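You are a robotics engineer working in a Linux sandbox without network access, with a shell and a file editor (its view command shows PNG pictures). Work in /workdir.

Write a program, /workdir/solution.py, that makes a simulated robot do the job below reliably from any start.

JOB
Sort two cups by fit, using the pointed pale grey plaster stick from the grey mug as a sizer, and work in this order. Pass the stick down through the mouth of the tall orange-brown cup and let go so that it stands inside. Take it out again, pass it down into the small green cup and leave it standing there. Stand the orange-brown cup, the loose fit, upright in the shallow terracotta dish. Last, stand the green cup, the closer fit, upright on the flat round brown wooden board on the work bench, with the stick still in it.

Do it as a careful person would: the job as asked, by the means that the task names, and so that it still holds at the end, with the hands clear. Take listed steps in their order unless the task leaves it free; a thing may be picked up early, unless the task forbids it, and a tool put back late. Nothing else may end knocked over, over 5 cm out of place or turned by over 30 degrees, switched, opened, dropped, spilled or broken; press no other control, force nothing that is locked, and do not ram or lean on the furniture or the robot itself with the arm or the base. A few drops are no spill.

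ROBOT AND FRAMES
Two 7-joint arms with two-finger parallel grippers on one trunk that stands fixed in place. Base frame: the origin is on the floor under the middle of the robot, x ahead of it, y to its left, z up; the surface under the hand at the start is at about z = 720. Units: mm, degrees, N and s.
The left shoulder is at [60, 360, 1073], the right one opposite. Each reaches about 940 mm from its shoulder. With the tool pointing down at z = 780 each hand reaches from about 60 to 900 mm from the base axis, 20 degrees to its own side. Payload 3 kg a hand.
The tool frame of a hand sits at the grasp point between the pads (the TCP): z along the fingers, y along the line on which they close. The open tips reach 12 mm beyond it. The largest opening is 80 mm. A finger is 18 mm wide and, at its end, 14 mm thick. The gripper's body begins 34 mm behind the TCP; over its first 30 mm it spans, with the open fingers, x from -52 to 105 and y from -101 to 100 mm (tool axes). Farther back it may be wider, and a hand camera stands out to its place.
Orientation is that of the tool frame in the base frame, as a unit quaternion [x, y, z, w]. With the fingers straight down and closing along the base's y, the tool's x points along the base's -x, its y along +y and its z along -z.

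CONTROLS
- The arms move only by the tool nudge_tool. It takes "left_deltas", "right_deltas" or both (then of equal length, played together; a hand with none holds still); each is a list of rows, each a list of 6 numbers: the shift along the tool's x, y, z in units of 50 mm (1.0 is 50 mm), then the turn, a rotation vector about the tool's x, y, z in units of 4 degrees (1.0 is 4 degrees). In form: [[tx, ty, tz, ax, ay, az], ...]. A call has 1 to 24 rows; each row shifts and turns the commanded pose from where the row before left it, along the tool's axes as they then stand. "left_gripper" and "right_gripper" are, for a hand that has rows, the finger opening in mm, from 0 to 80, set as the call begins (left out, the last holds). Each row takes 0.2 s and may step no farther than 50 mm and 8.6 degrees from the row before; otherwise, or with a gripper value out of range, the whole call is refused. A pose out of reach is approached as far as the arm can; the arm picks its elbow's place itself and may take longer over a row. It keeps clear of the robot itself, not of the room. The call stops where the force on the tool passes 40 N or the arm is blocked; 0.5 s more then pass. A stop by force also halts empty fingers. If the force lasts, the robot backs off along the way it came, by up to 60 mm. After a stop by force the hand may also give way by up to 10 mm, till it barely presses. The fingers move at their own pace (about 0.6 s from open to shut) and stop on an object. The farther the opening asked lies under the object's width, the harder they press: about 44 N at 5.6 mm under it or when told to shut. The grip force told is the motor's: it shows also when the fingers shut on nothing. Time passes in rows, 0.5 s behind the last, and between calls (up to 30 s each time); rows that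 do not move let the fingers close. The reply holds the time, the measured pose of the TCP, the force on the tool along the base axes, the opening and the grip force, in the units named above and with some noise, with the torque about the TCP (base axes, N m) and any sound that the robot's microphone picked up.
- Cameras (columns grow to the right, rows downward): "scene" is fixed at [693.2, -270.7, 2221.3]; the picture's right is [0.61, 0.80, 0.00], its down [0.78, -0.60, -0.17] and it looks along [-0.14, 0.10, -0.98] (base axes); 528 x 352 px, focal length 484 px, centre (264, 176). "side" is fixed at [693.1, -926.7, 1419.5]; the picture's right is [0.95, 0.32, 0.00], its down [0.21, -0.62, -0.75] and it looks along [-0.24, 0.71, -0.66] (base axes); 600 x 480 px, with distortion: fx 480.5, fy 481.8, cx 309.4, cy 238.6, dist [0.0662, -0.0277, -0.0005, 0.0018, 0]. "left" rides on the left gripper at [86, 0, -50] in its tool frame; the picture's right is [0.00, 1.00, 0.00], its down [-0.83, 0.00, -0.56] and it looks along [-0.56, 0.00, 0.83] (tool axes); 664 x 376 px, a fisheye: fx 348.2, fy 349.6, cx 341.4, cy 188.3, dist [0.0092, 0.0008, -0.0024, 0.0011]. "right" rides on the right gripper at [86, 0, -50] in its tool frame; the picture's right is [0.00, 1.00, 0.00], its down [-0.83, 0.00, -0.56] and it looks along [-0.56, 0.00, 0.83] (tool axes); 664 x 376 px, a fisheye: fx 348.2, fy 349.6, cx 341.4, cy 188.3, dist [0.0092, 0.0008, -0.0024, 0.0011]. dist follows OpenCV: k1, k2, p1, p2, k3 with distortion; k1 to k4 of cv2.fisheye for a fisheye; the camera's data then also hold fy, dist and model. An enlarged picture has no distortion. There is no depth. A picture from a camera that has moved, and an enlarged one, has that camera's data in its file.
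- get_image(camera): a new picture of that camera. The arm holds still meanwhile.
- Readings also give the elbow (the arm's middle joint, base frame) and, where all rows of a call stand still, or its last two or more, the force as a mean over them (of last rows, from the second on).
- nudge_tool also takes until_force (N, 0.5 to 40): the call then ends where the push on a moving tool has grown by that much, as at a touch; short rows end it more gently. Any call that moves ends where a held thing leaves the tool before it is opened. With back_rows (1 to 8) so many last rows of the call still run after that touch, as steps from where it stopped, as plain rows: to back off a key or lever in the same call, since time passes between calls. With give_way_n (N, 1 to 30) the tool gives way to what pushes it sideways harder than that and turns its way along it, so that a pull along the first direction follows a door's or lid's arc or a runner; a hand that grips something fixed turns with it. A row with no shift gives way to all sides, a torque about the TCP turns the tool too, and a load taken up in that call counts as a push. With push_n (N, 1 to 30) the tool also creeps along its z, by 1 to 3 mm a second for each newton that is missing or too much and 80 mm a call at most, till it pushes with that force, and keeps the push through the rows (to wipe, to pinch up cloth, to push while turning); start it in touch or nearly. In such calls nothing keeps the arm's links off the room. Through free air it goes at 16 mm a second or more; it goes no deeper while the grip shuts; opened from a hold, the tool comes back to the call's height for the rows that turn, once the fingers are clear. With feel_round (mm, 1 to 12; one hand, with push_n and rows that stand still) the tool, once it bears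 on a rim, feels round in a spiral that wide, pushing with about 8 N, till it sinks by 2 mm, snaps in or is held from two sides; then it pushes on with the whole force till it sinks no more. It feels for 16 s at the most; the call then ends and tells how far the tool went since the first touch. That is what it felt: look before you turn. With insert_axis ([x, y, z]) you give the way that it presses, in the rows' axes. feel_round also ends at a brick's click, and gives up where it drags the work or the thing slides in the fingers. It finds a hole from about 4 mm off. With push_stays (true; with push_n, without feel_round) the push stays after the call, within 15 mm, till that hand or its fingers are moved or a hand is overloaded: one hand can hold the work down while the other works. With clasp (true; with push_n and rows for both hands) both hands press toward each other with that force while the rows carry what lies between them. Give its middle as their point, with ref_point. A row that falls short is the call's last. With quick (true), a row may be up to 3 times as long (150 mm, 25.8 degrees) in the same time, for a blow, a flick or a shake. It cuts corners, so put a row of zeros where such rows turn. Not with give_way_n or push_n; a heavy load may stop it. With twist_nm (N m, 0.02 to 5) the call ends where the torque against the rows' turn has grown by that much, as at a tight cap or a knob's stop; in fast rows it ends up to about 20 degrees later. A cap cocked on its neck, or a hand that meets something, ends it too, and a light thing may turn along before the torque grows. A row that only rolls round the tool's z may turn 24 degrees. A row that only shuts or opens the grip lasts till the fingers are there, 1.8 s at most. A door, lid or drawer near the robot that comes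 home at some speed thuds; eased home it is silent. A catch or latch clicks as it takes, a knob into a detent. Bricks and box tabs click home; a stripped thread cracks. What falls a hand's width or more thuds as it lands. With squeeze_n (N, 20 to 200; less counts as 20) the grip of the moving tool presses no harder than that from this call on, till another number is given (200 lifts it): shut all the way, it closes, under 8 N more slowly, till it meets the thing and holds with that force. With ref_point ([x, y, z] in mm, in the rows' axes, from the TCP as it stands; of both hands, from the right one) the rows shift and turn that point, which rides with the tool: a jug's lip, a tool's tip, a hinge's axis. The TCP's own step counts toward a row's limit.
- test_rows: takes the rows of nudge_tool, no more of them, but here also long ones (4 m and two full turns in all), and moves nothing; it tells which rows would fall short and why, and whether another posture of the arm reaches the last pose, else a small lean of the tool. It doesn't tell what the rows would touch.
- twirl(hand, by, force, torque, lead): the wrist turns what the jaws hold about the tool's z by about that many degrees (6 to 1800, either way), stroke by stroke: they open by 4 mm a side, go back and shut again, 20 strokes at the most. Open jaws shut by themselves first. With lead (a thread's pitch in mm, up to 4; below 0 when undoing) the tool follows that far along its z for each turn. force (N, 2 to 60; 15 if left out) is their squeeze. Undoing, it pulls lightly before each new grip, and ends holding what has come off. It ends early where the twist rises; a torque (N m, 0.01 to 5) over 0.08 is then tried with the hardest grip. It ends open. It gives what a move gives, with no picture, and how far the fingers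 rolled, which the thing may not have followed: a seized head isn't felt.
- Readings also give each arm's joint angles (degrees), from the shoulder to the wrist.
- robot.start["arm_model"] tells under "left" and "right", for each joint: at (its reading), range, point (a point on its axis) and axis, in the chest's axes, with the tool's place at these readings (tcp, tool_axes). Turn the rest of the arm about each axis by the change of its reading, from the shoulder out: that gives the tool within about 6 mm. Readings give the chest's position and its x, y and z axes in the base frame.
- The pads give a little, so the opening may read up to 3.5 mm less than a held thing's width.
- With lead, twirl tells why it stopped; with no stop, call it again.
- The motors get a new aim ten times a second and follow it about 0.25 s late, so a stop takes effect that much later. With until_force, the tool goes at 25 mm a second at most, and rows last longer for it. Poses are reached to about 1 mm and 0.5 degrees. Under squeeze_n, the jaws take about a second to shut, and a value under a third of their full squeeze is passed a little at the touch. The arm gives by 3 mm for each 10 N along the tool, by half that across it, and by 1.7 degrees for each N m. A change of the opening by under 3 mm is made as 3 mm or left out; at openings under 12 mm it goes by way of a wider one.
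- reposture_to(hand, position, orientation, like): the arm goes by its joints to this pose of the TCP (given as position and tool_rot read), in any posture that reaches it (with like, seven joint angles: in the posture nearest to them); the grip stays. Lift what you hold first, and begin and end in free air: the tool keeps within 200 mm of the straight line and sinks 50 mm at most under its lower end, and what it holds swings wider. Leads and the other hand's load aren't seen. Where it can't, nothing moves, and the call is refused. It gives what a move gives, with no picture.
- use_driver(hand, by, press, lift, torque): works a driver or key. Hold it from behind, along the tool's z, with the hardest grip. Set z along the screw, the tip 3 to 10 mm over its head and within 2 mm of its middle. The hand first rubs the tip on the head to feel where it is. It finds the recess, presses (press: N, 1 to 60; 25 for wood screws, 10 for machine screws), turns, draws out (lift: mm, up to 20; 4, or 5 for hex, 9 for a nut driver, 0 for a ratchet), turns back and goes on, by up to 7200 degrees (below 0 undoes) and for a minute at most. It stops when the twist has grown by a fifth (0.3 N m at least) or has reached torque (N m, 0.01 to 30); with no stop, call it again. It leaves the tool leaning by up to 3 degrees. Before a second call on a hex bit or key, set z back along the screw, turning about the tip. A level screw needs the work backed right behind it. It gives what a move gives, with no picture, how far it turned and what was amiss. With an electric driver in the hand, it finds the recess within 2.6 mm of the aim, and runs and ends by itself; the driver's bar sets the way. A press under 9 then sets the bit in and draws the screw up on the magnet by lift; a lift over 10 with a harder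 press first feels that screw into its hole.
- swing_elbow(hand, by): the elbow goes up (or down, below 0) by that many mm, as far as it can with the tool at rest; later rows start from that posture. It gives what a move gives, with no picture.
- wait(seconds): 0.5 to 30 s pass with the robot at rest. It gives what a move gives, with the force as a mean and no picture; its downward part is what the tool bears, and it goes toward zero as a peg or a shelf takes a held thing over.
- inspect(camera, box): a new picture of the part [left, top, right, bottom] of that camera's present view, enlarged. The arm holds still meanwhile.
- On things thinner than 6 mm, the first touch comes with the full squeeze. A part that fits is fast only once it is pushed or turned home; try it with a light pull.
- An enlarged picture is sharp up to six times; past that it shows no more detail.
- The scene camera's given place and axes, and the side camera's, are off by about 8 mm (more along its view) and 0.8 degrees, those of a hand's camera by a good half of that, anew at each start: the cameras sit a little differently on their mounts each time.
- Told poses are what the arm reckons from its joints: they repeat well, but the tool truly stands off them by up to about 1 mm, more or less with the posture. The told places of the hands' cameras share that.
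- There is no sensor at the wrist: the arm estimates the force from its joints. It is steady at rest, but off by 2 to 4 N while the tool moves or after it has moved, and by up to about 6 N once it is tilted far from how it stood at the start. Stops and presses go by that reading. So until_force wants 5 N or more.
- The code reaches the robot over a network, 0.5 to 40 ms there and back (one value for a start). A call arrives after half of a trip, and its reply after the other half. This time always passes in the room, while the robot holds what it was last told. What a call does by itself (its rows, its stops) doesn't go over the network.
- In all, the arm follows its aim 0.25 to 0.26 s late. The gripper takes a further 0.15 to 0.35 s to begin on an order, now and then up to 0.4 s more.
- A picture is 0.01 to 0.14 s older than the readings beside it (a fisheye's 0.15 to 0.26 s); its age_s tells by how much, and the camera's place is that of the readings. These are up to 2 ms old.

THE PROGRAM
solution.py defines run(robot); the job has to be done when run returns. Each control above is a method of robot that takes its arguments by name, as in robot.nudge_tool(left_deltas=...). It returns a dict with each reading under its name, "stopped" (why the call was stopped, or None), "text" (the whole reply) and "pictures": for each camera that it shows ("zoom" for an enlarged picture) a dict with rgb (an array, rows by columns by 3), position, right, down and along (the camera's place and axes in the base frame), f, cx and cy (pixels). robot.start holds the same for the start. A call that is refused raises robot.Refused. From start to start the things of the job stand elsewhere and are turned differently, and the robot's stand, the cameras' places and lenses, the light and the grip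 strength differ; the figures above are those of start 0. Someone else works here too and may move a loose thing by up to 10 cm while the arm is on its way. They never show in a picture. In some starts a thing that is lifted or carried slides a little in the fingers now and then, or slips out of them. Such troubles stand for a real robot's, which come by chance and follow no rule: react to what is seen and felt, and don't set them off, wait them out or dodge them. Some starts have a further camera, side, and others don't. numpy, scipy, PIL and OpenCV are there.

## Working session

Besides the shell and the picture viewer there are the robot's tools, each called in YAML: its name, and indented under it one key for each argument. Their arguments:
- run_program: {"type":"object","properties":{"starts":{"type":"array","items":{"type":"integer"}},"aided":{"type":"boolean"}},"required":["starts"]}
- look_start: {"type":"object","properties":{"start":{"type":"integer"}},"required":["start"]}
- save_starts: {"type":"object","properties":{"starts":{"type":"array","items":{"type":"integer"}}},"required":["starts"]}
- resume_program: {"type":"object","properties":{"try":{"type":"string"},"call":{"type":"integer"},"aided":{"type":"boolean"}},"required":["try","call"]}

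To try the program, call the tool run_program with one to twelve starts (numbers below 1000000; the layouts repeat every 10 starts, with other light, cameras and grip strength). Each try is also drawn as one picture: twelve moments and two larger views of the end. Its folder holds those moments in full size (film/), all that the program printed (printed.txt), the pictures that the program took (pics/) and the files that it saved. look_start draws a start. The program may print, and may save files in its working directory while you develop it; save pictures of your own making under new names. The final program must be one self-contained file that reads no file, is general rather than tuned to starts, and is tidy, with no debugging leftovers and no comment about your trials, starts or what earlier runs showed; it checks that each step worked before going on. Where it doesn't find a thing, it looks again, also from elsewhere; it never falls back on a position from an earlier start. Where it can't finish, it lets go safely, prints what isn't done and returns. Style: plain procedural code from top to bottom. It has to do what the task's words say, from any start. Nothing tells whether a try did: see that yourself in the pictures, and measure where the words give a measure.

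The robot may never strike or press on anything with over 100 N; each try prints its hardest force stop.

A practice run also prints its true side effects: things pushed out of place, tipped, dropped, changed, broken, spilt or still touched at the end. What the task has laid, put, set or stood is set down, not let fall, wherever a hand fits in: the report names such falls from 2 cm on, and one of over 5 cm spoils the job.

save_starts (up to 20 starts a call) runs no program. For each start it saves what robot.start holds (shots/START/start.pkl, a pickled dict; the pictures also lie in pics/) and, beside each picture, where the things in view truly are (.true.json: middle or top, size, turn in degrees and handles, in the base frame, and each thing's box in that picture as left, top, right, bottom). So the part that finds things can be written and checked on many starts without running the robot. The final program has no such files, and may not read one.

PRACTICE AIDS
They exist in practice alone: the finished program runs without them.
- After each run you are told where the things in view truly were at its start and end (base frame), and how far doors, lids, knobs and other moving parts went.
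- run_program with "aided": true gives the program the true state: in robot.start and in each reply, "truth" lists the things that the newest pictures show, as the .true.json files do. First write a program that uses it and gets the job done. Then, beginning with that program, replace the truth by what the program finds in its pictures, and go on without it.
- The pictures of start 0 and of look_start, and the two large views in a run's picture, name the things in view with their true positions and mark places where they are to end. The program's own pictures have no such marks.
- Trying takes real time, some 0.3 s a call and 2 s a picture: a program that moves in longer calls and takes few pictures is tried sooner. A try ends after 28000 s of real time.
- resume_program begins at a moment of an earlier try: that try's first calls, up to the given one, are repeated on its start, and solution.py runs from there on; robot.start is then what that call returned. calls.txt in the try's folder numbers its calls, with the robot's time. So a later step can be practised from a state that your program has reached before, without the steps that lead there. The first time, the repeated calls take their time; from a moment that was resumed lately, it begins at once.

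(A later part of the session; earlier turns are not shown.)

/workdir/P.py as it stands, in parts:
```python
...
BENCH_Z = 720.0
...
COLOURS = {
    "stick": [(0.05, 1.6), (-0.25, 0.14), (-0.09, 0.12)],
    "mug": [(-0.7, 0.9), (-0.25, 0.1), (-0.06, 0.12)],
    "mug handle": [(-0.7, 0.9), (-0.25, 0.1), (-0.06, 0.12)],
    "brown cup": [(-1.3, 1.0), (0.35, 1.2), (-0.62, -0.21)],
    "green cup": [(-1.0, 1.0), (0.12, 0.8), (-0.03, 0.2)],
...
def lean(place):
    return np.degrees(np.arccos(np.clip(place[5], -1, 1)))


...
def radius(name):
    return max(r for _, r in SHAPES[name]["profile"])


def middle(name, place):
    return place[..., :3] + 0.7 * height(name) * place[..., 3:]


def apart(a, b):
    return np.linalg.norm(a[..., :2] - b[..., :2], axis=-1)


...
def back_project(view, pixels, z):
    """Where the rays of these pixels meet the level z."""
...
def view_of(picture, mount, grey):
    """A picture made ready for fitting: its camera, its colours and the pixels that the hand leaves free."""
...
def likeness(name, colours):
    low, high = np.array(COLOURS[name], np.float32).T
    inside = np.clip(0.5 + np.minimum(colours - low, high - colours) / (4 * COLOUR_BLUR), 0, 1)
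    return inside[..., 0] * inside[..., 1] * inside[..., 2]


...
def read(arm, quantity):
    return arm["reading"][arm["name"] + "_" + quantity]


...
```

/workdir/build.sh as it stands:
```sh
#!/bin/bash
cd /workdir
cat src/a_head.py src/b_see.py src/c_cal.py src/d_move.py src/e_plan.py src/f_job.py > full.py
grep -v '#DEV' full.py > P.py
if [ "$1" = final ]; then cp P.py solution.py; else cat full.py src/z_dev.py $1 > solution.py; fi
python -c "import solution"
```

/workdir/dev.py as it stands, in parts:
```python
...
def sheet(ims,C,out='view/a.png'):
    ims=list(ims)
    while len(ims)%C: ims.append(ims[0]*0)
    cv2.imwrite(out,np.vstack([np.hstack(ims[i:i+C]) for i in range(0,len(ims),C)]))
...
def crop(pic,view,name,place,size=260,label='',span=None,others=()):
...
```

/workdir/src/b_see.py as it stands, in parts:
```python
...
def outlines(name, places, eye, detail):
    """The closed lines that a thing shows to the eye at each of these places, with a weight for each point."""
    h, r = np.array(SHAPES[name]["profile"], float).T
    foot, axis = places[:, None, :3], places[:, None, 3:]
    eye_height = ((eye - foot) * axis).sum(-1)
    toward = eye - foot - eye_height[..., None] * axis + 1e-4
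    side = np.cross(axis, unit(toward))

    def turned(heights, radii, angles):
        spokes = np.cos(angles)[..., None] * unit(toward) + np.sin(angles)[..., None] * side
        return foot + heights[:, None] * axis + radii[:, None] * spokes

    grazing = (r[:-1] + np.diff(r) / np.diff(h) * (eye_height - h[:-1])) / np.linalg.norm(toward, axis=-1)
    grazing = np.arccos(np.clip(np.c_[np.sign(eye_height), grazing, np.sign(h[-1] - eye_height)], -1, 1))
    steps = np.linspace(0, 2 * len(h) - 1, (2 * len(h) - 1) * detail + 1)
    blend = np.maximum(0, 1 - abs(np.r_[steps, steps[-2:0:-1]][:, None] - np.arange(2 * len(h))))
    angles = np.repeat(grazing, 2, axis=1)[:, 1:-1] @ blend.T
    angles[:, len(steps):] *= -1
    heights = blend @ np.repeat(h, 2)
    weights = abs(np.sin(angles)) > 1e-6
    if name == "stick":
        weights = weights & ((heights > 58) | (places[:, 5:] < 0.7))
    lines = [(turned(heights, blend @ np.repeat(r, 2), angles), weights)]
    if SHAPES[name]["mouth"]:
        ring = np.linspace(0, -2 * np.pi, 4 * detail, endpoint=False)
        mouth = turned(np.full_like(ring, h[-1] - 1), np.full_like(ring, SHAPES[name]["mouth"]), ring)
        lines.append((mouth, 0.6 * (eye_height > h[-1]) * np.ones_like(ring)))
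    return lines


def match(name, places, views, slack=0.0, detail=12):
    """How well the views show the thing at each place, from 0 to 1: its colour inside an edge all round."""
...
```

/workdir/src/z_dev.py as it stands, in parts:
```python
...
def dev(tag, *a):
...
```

View /workdir/runs/017_start24/film.png

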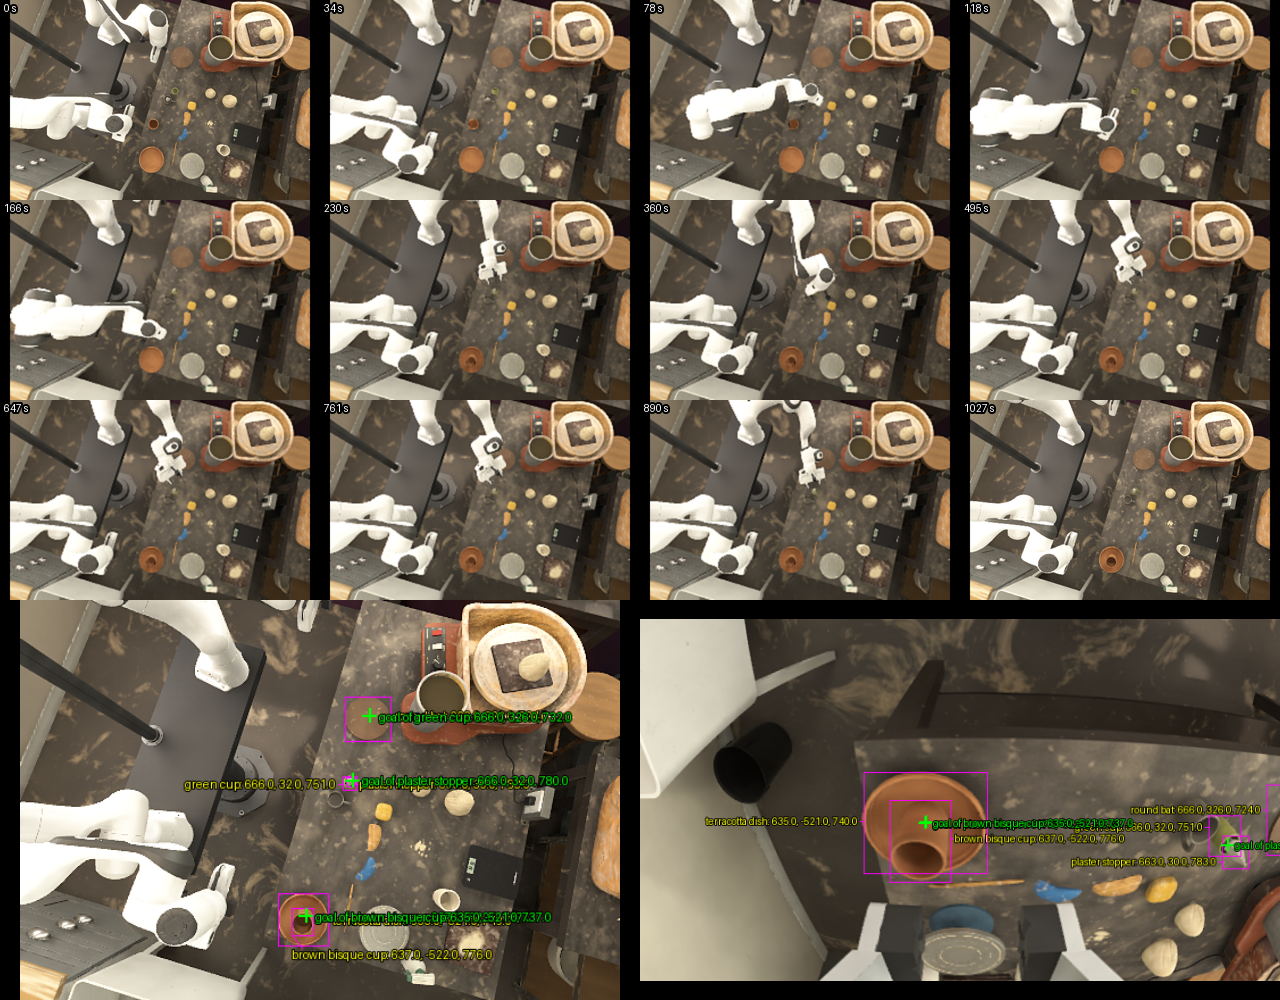

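```bash
cd /workdir; grep -h "take green" runs/017_start24/dev.txt | cut -c100-260 | sort | uniq -c | sort -rn | head -4; python - <<'E'
import pickle,cv2,numpy as np,dev
ims=[]
for n in (29,25,28):
    L,Pc=pickle.load(open(f'runs/017_start{n}/log.pkl','rb'))
    for k in (0,1): ims.append(cv2.imdecode(Pc[k]['rgb'],1)[:,:,::-1])
    print([np.round(Pc[k]['position']) for k in range(5)])
dev.sheet(ims,2)
E
```

```text
      1 658.4   51.3  781.6 -238.1  -63.2] w 68.0 0.1 F [0.4, -3.5, -1.2] stopped in row 6 (left hand): the arm was blocked; the commanded pose 
      1 57.7   52.7  786.2 -238.5  -63.4] w 68.0 0.1 F [1.5, -3.5, -0.2] stopped in row 5 (left hand): the arm was blocked (forearm on somethin
      1 57.2   50.8  782.3 -237.9  -63.4] w 68.0 0.0 F [2.0, -4.3, -0.3] stopped in row 6 (left hand): the arm was blocked (forearm on somethin
      1 57.2   50.7  781.5 -238.2  -63.1] w 68.0 0.0 F [1.4, -3.2, 0.2] stopped in row 6 (left hand): the arm was blocked (forearm on somethin
[array([ 555.,  420., 1145.]), array([ 556.,  120., 1146.]), array([465., 170., 930.]), array([ 580.,  267., 1005.]), array([574., 168., 979.])]
[array([ 555.,  420., 1145.]), array([ 556.,  119., 1145.]), array([465., 169., 931.]), array([ 580.,  266., 1004.]), array([574., 168., 980.])]
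[array([ 555.,  420., 1145.]), array([ 556.,  120., 1145.]), array([464., 171., 932.]), array([ 580.,  265., 1004.]), array([574., 168., 981.])]
```

View /workdir/view/a.png

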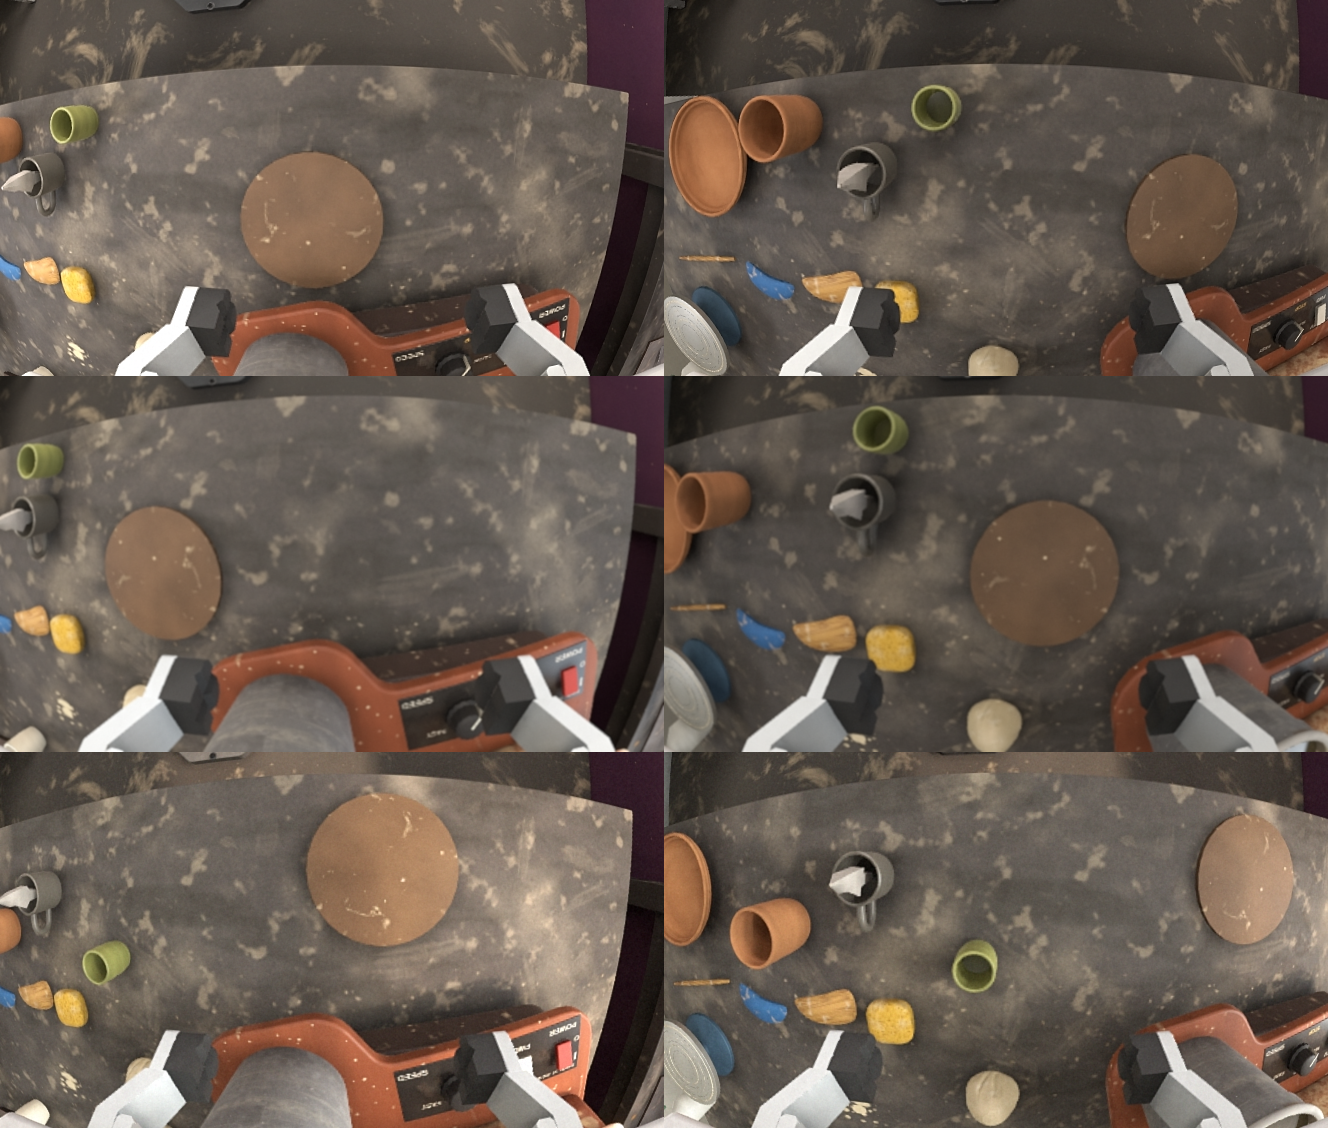

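```bash
cd /workdir; cat > t9.py <<'E'
import pickle,cv2,numpy as np,dev,P
ims=[]
for n,ks in ((29,(8,)),(24,(12,16)),(23,(16,27)),(25,(20,))):
    L,Pc=pickle.load(open(f'runs/017_start{n}/log.pkl','rb'))
    for k in ks:
        i=L[k]['views'][0][0]; im=cv2.imdecode(Pc[i]['rgb'],1)[:,:,::-1].copy()
        ims.append(im[:,110:570])
dev.sheet(ims,3)
E
python t9.py
```

```text
(no output)
```

View /workdir/view/a.png

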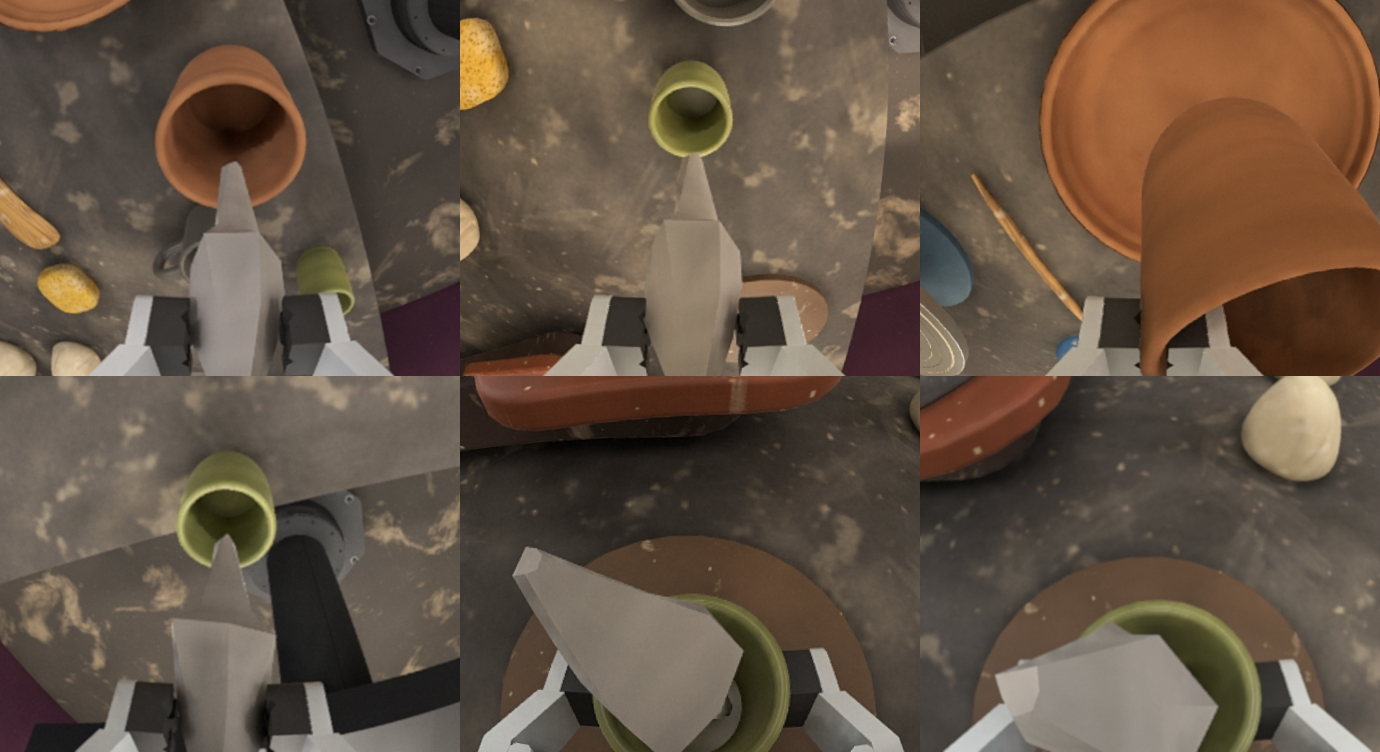

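```bash
cd /workdir; ls -l --time-style=full-iso runs/017_*/log.pkl runs/017_*/solution.py | awk '{print $7,$9}' | sort; cat runs/017_start28/pics/*.true.json 2>/dev/null | head -0; python - <<'E'
import pickle
L,Pc=pickle.load(open('runs/017_start28/log.pkl','rb'))
print(Pc[-1]['truth']['stick'])
E
```

```text
17:04:46.978825953 runs/017_start25/solution.py
17:04:59.326430668 runs/017_start21/solution.py
17:05:04.730394740 runs/017_start26/solution.py
17:05:05.775279625 runs/017_start27/solution.py
17:06:53.704078716 runs/017_start29/solution.py
17:06:56.199096840 runs/017_start23/solution.py
17:07:05.216865363 runs/017_start24/solution.py
17:07:13.768413291 runs/017_start28/solution.py
17:15:54.365648950 runs/017_start29/log.pkl
17:16:39.979377228 runs/017_start28/log.pkl
17:22:31.569631112 runs/017_start26/log.pkl
17:22:33.549631023 runs/017_start27/log.pkl
17:22:44.861630515 runs/017_start25/log.pkl
17:22:50.565630259 runs/017_start21/log.pkl
17:29:33.829612149 runs/017_start23/log.pkl
18:11:56.649497954 runs/017_start24/log.pkl
{'name': 'plaster stopper', 'centre': [647.0, -176.0, 782.0], 'size': [34.0, 34.0, 112.0], 'yaw': -92.0, 'tilt': 16, 'foot_top_z': [722.0, 842.0]}
```

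```bash
cd /workdir; cat > t10.py <<'E'
import pickle,cv2,numpy as np,dev,P,glob
ims=[]
for f in sorted(glob.glob('runs/01[67]_*/log.pkl')):
    L,Pc=pickle.load(open(f,'rb'))
    i,mount,grey=L[0]['views'][0]
    p=dict(Pc[i]); p['rgb']=cv2.imdecode(p['rgb'],1)
    v=P.view_of(p,mount,grey); c=v['colours']
    m=(c[...,2]<-0.5)&(c[...,1]>0.5)&(v['free']>0); m[:,:150]=0
    print(f[5:16],m.sum(),*[np.percentile(c[m][:,k],[3,50,97]).round(2) for k in range(3)])
    P.COLOURS['wheel']=[(-1.5,1.0),(0.55,1.6),(-1.2,-0.55)]
    m=(P.likeness('wheel',c)*v['free']>0.5).astype(np.uint8); m=cv2.erode(m,np.ones((5,5),np.uint8))
    r,cc=np.nonzero(m); s=P.back_project(v,np.c_[cc,r].astype(float),770)
    b=L[5]['bench']; k=np.ones(len(s),bool)
    for n in ('dish','brown cup'): k&=P.apart(s,b[n])>P.radius(n)+80
    s=s[k]; print('   ',len(s),s.min(0).round(),s.max(0).round(),'pail',(b['stick'][:2]+[249,408]).round(),'board',b['board'][:2].round())
    im=p['rgb'][:,:,::-1].copy(); im[m>0]=(255,0,255); ims.append(cv2.resize(im,None,fx=.5,fy=.5))
dev.sheet(ims,4)
E
python t10.py
```

```text
016_start20 511 [-0.56  0.35  0.39] [0.53 0.68 0.83] [-0.79 -0.68 -0.5 ]
    266 [752. 683. 770.] [791. 711. 770.] pail [778. 308.] board [573. 216.]
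016_start22 5 [-0.31 -0.29 -0.28] [0.75 0.76 0.77] [-0.5 -0.5 -0.5]Traceback (most recent call last):
  File "/workdir/t10.py", line 15, in <module>
    s=s[k]; print('   ',len(s),s.min(0).round(),s.max(0).round(),'pail',(b['stick'][:2]+[249,408]).round(),'board',b['board'][:2].round())
                               ~~~~~^^^
    return umr_minimum(a, axis, None, out, keepdims, initial, where)
ValueError: zero-size array to reduction operation minimum which has no identity
```

View /workdir/view/a.png

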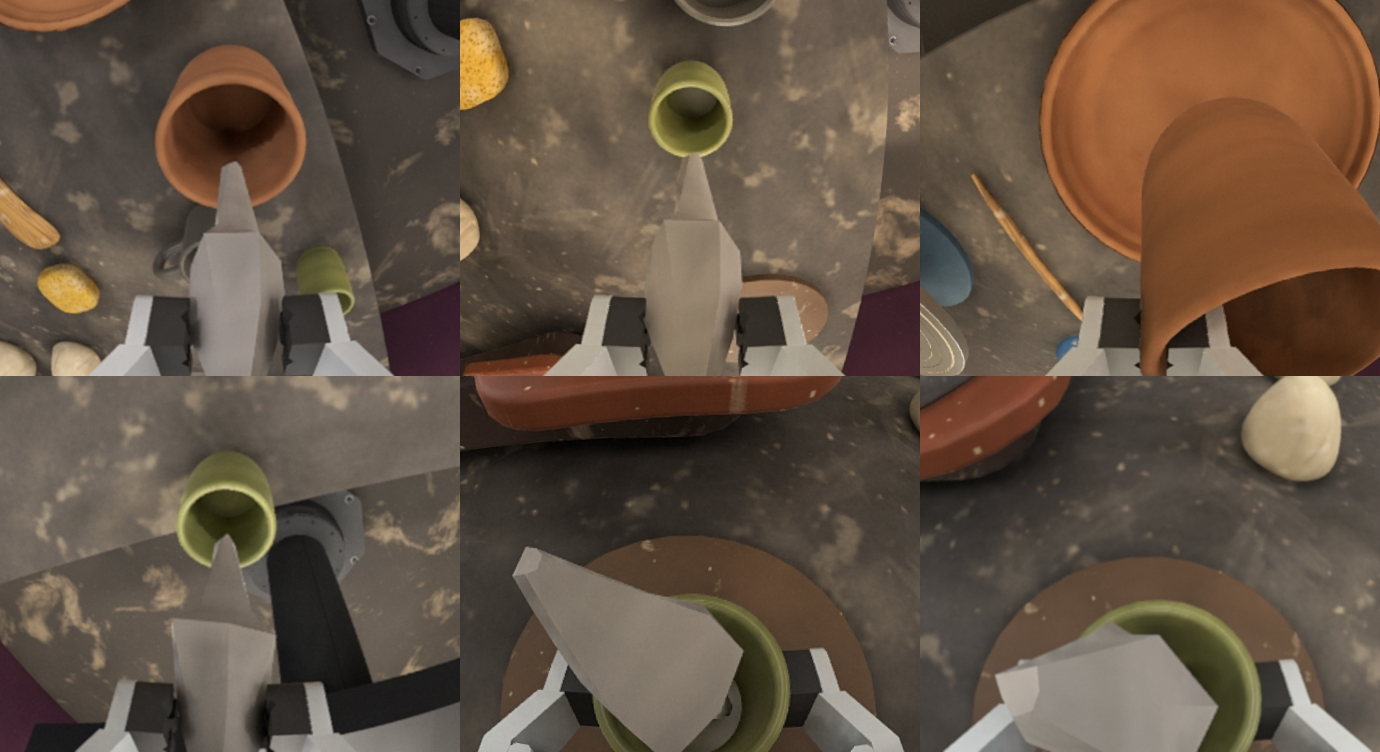

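```bash
cd /workdir; cat > t10.py <<'E'
import pickle,cv2,numpy as np,dev,P,glob
ims=[]
for f in sorted(glob.glob('runs/01[67]_*/log.pkl')):
    L,Pc=pickle.load(open(f,'rb'))
    i,mount,grey=L[0]['views'][0]
    p=dict(Pc[i]); p['rgb']=cv2.imdecode(p['rgb'],1)
    v=P.view_of(p,mount,grey); c=v['colours']
    m=(c[...,2]<-0.3)&(c[...,1]>0.3)&(v['free']>0); m[:,:180]=0
    print(f[5:16],m.sum(),*[np.percentile(c[m][:,k],[3,50,97]).round(2) for k in range(3)],end='')
    P.COLOURS['wheel']=[(-1.5,1.0),(0.3,1.4),(-1.0,-0.32)]
    m=(P.likeness('wheel',c)*v['free']>0.5).astype(np.uint8); m=cv2.erode(m,np.ones((5,5),np.uint8))
    r,cc=np.nonzero(m); s=P.back_project(v,np.c_[cc,r].astype(float),780)
    b=L[5]['bench']; k=np.ones(len(s),bool)
    for n in ('dish','brown cup'): k&=P.apart(s,b[n])>P.radius(n)+120
    s=s[k]; print('   ',len(s),s.min(0).round(),s.max(0).round(),'pail',(b['stick'][:2]+[249,408]).round(),'board',b['board'][:2].round())
    im=p['rgb'][:,:,::-1].copy(); im[r[k],cc[k]]=(255,0,255); ims.append(cv2.resize(im,None,fx=.5,fy=.5))
dev.sheet(ims,4)
E
python t10.py
```

```text
016_start20 18467 [-0.47 -0.01  0.36] [0.41 0.66 0.75] [-0.5  -0.44 -0.31]    13658 [689. 180. 780.] [927. 832. 780.] pail [778. 308.] board [573. 216.]
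016_start22 6813 [-0.33  0.03  0.28] [0.46 0.68 0.75] [-0.49 -0.45 -0.33]    4943 [796. 272. 780.] [939. 731. 780.] pail [880. 306.] board [607. 240.]
017_start21 12630 [-0.31 -0.02  0.35] [0.43 0.7  0.79] [-0.55 -0.46 -0.32]    9156 [742. 262. 780.] [977. 882. 780.] pail [831. 372.] board [657. 201.]
017_start23 12777 [-0.36 -0.09  0.28] [0.46 0.71 0.79] [-0.52 -0.47 -0.33]    9530 [741. 247. 780.] [945. 765. 780.] pail [829. 370.] board [635. 305.]
017_start24 8670 [-0.35 -0.1   0.29] [0.48 0.74 0.78] [-0.5  -0.48 -0.33]    6445 [795. 239. 780.] [937. 789. 780.] pail [880. 357.] board [648. 338.]
017_start25 11950 [-0.26 -0.03  0.3 ] [0.46 0.69 0.77] [-0.51 -0.47 -0.33]    8925 [742. 264. 780.] [939. 766. 780.] pail [827. 368.] board [679. 166.]
017_start26 13308 [-0.45 -0.03  0.34] [0.44 0.72 0.79] [-0.54 -0.46 -0.32]    9181 [742. 247. 780.] [1016.  926.  780.] pail [829. 359.] board [612. 303.]
017_start27 14341 [-0.44 -0.11  0.15] [0.43 0.7  0.79] [-0.53 -0.46 -0.32]    10018 [742. 289. 780.] [986. 938. 780.] pail [829. 409.] board [624. 338.]
017_start28 13391 [-0.5 -0.   0.5] [0.45 0.72 0.8 ] [-0.52 -0.47 -0.32]    9044 [742. 251. 780.] [1008.  912.  780.] pail [829. 371.] board [576. 472.]
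017_start29 8045 [-0.31 -0.02  0.24] [0.48 0.71 0.78] [-0.5  -0.47 -0.33]    5787 [795. 237. 780.] [937. 793. 780.] pail [879. 371.] board [708. 379.]
```

View /workdir/view/a.png

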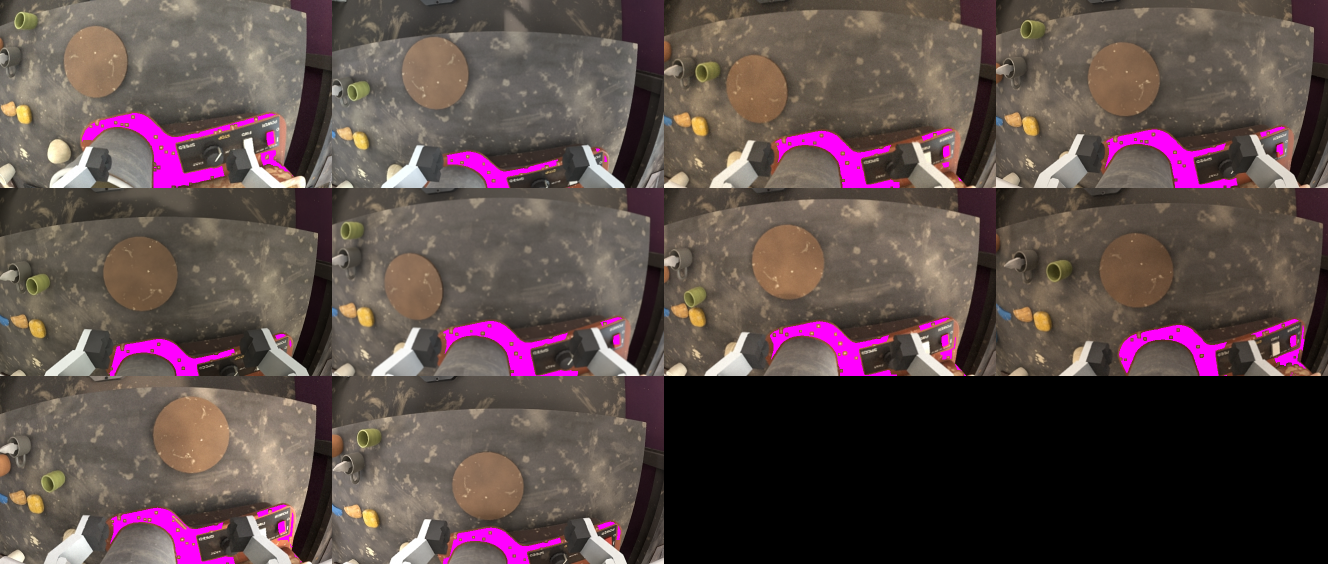

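```bash
cd /workdir; python - <<'E'
import re
s=open('src/b_see.py').read()
s=s.replace('''        weights = weights & ((heights > 58) | (places[:, 5:] < 0.7))''','''        # A standing stick's shaft is mostly hidden in its holder.
        weights = weights & ((heights > 58) | (places[:, 5:] < 0.7) | (places[:, 2:3] > BENCH_Z + 40))''')
open('src/b_see.py','w').write(s)
E
./build.sh; cat > t11.py <<'E'
import pickle,cv2,numpy as np,dev,P,glob,time
from scipy.spatial.transform import Rotation
random=P.random
def fit(view,place,position,axes):
    start=place
    for spread in (1,.7,.5,.3,.15):
        slide=random.normal(0,4*spread,(400,3))*[1,.25,1]; turn=random.normal(0,8*spread,(400,3))*[.3,1,0]
        slide[0]=turn[0]=0
        R=Rotation.from_rotvec(turn@axes.T,degrees=True)
        t=np.c_[position+R.apply(place[:3]-position)+slide@axes.T,R.apply(place[3:])]
        sc=P.match('stick',t,[view],2*spread,8)-0.004*np.linalg.norm(P.middle('stick',t)-P.middle('stick',start),axis=1)
        place=t[sc.argmax()]
    return place
ims=[]
for f in sorted(glob.glob('runs/01[67]_*/log.pkl')):
    L,Pc=pickle.load(open(f,'rb'))
    for e in L:
        if e['tag']=='confirm' and e['name'] in('brown cup','green cup'):
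            i,mount,grey=e['views'][0]; p=dict(Pc[i])
            if len(p['hidden'])!=7 or np.ptp(p['hidden'][6][:,2])<100: continue
            h=p['hidden'][6]; p['hidden']=p['hidden'][:6]; p['rgb']=cv2.imdecode(p['rgb'],1)
            v=P.view_of(p,mount,grey)
            y=np.array(p['right']); z=np.array(p['along'])*.83-np.array(p['down'])*.56; z/=np.linalg.norm(z); axes=np.c_[np.cross(y,z),y,z]
            pos=np.array(p['position'])-axes@P.CAMERA_PLACE
            nom=np.r_[pos+89*z,-z]; t0=time.time()
            pl=fit(v,nom,pos,axes); T=p['truth'].get('stick',{})
            print(f[5:16],e['name'],'%.2f %.2f'%tuple(P.match('stick',np.array([nom,pl]),[v])),'foot',((pl[:3]-nom[:3])@axes).round(1),'lean',P.lean(pl).round(1),'mid',((pl[:3]+56*pl[3:]-nom[:3]-56*nom[3:])@axes).round(1),'true mid',((T['centre']-nom[:3]-56*nom[3:])@axes).round(1) if T else '',T.get('tilt'),round(time.time()-t0,1))
            ims.append(dev.crop(p,v,'stick',pl,size=220,span=330))
dev.sheet(ims,6)
E
python t11.py
```

```text
016_start20 brown cup 0.55 0.58 foot [ 2.3 -0.3  0.3] lean 2.6 mid [-0.1  0.5  0.4] true mid [1.1 0.1 0.2] 1 0.1
016_start20 green cup 0.47 0.56 foot [ 1.5 -4.2 -0.2] lean 4.5 mid [ 2.7  0.1 -0. ] true mid [-0.  -0.8  0.2] 2 0.1
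016_start22 brown cup 0.55 0.54 foot [ 2.5 -0.6 -1.2] lean 2.4 mid [ 0.3 -0.1 -1.2] true mid [ 0.7 -0.5  0.8] 0 0.1
016_start22 green cup 0.51 0.51 foot [ 0.7 -0.5 -0.3] lean 0.4 mid [-0.1  0.1 -0.3] true mid [-0.5 -0.3  0.9] 0 0.1
017_start21 brown cup 0.49 0.55 foot [ 2.5 -0.6  1.3] lean 2.0 mid [0.7 0.3 1.3] true mid [1.8 0.1 1. ] 1 0.1
017_start21 green cup 0.51 0.52 foot [-0.   0.4 -0.4] lean 0.8 mid [-0.6  0.4 -0.4] true mid [-1.4 -0.9  0.2] 0 0.1
017_start23 brown cup 0.53 0.54 foot [1.8 0.9 1.1] lean 1.6 mid [0.  0.5 1.1] true mid [-0.5 -0.2  0.2] 0 0.1
017_start23 green cup 0.37 0.41 foot [ 4.6  1.3 -0.1] lean 2.0 mid [ 2.2  0.8 -0. ] true mid [0.2 0.1 1.4] 2 0.1
017_start24 brown cup 0.51 0.51 foot [3.  0.2 1.5] lean 1.9 mid [ 1.  -0.2  1.5] true mid [ 1.3 -1.  -0.6] 1 0.1
017_start24 green cup 0.37 0.47 foot [3.8 1.7 3.1] lean 1.7 mid [2.2 0.6 3.1] true mid [ 3.6 -0.8  2.6] 0 0.1
017_start25 brown cup 0.49 0.52 foot [ 2.2 -0.5  0.6] lean 1.7 mid [0.9 0.1 0.6] true mid [ 0.6 -0.2  0.6] 1 0.1
017_start25 green cup 0.55 0.57 foot [ 2.3 -0.7 -1.8] lean 2.4 mid [-0.5 -0.2 -1.7] true mid [-0.9 -0.4  0.8] 1 0.1
017_start26 brown cup 0.53 0.54 foot [ 3.1  0.5 -0.1] lean 1.8 mid [ 1.2  0.3 -0. ] true mid [ 0.4 -0.1  0.3] 1 0.1
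017_start26 green cup 0.57 0.60 foot [-1.3 -0.5  3.6] lean 0.2 mid [-1.5 -0.6  3.6] true mid [ 0.4 -0.2  0.2] 1 0.1
017_start27 brown cup 0.57 0.59 foot [ 1.1 -1.  -0.5] lean 2.4 mid [-1.1  0.3 -0.5] true mid [ 0.7 -0.1 -0.4] 1 0.1
017_start27 green cup 0.52 0.56 foot [ 0.1 -2.2  0.7] lean 2.9 mid [1.7 0.  0.8] true mid [-1.  -1.2  0.5] 1 0.1
017_start28 brown cup 0.47 0.48 foot [ 2.5  0.8 -1.1] lean 2.0 mid [ 0.5  0.3 -1. ] true mid [ 1.   0.5 -0.7] 0 0.1
017_start29 brown cup 0.58 0.57 foot [ 3.7  1.1 -1.5] lean 3.2 mid [ 0.8  0.5 -1.4] true mid [-0.4 -0.3  0.4] 0 0.1
```

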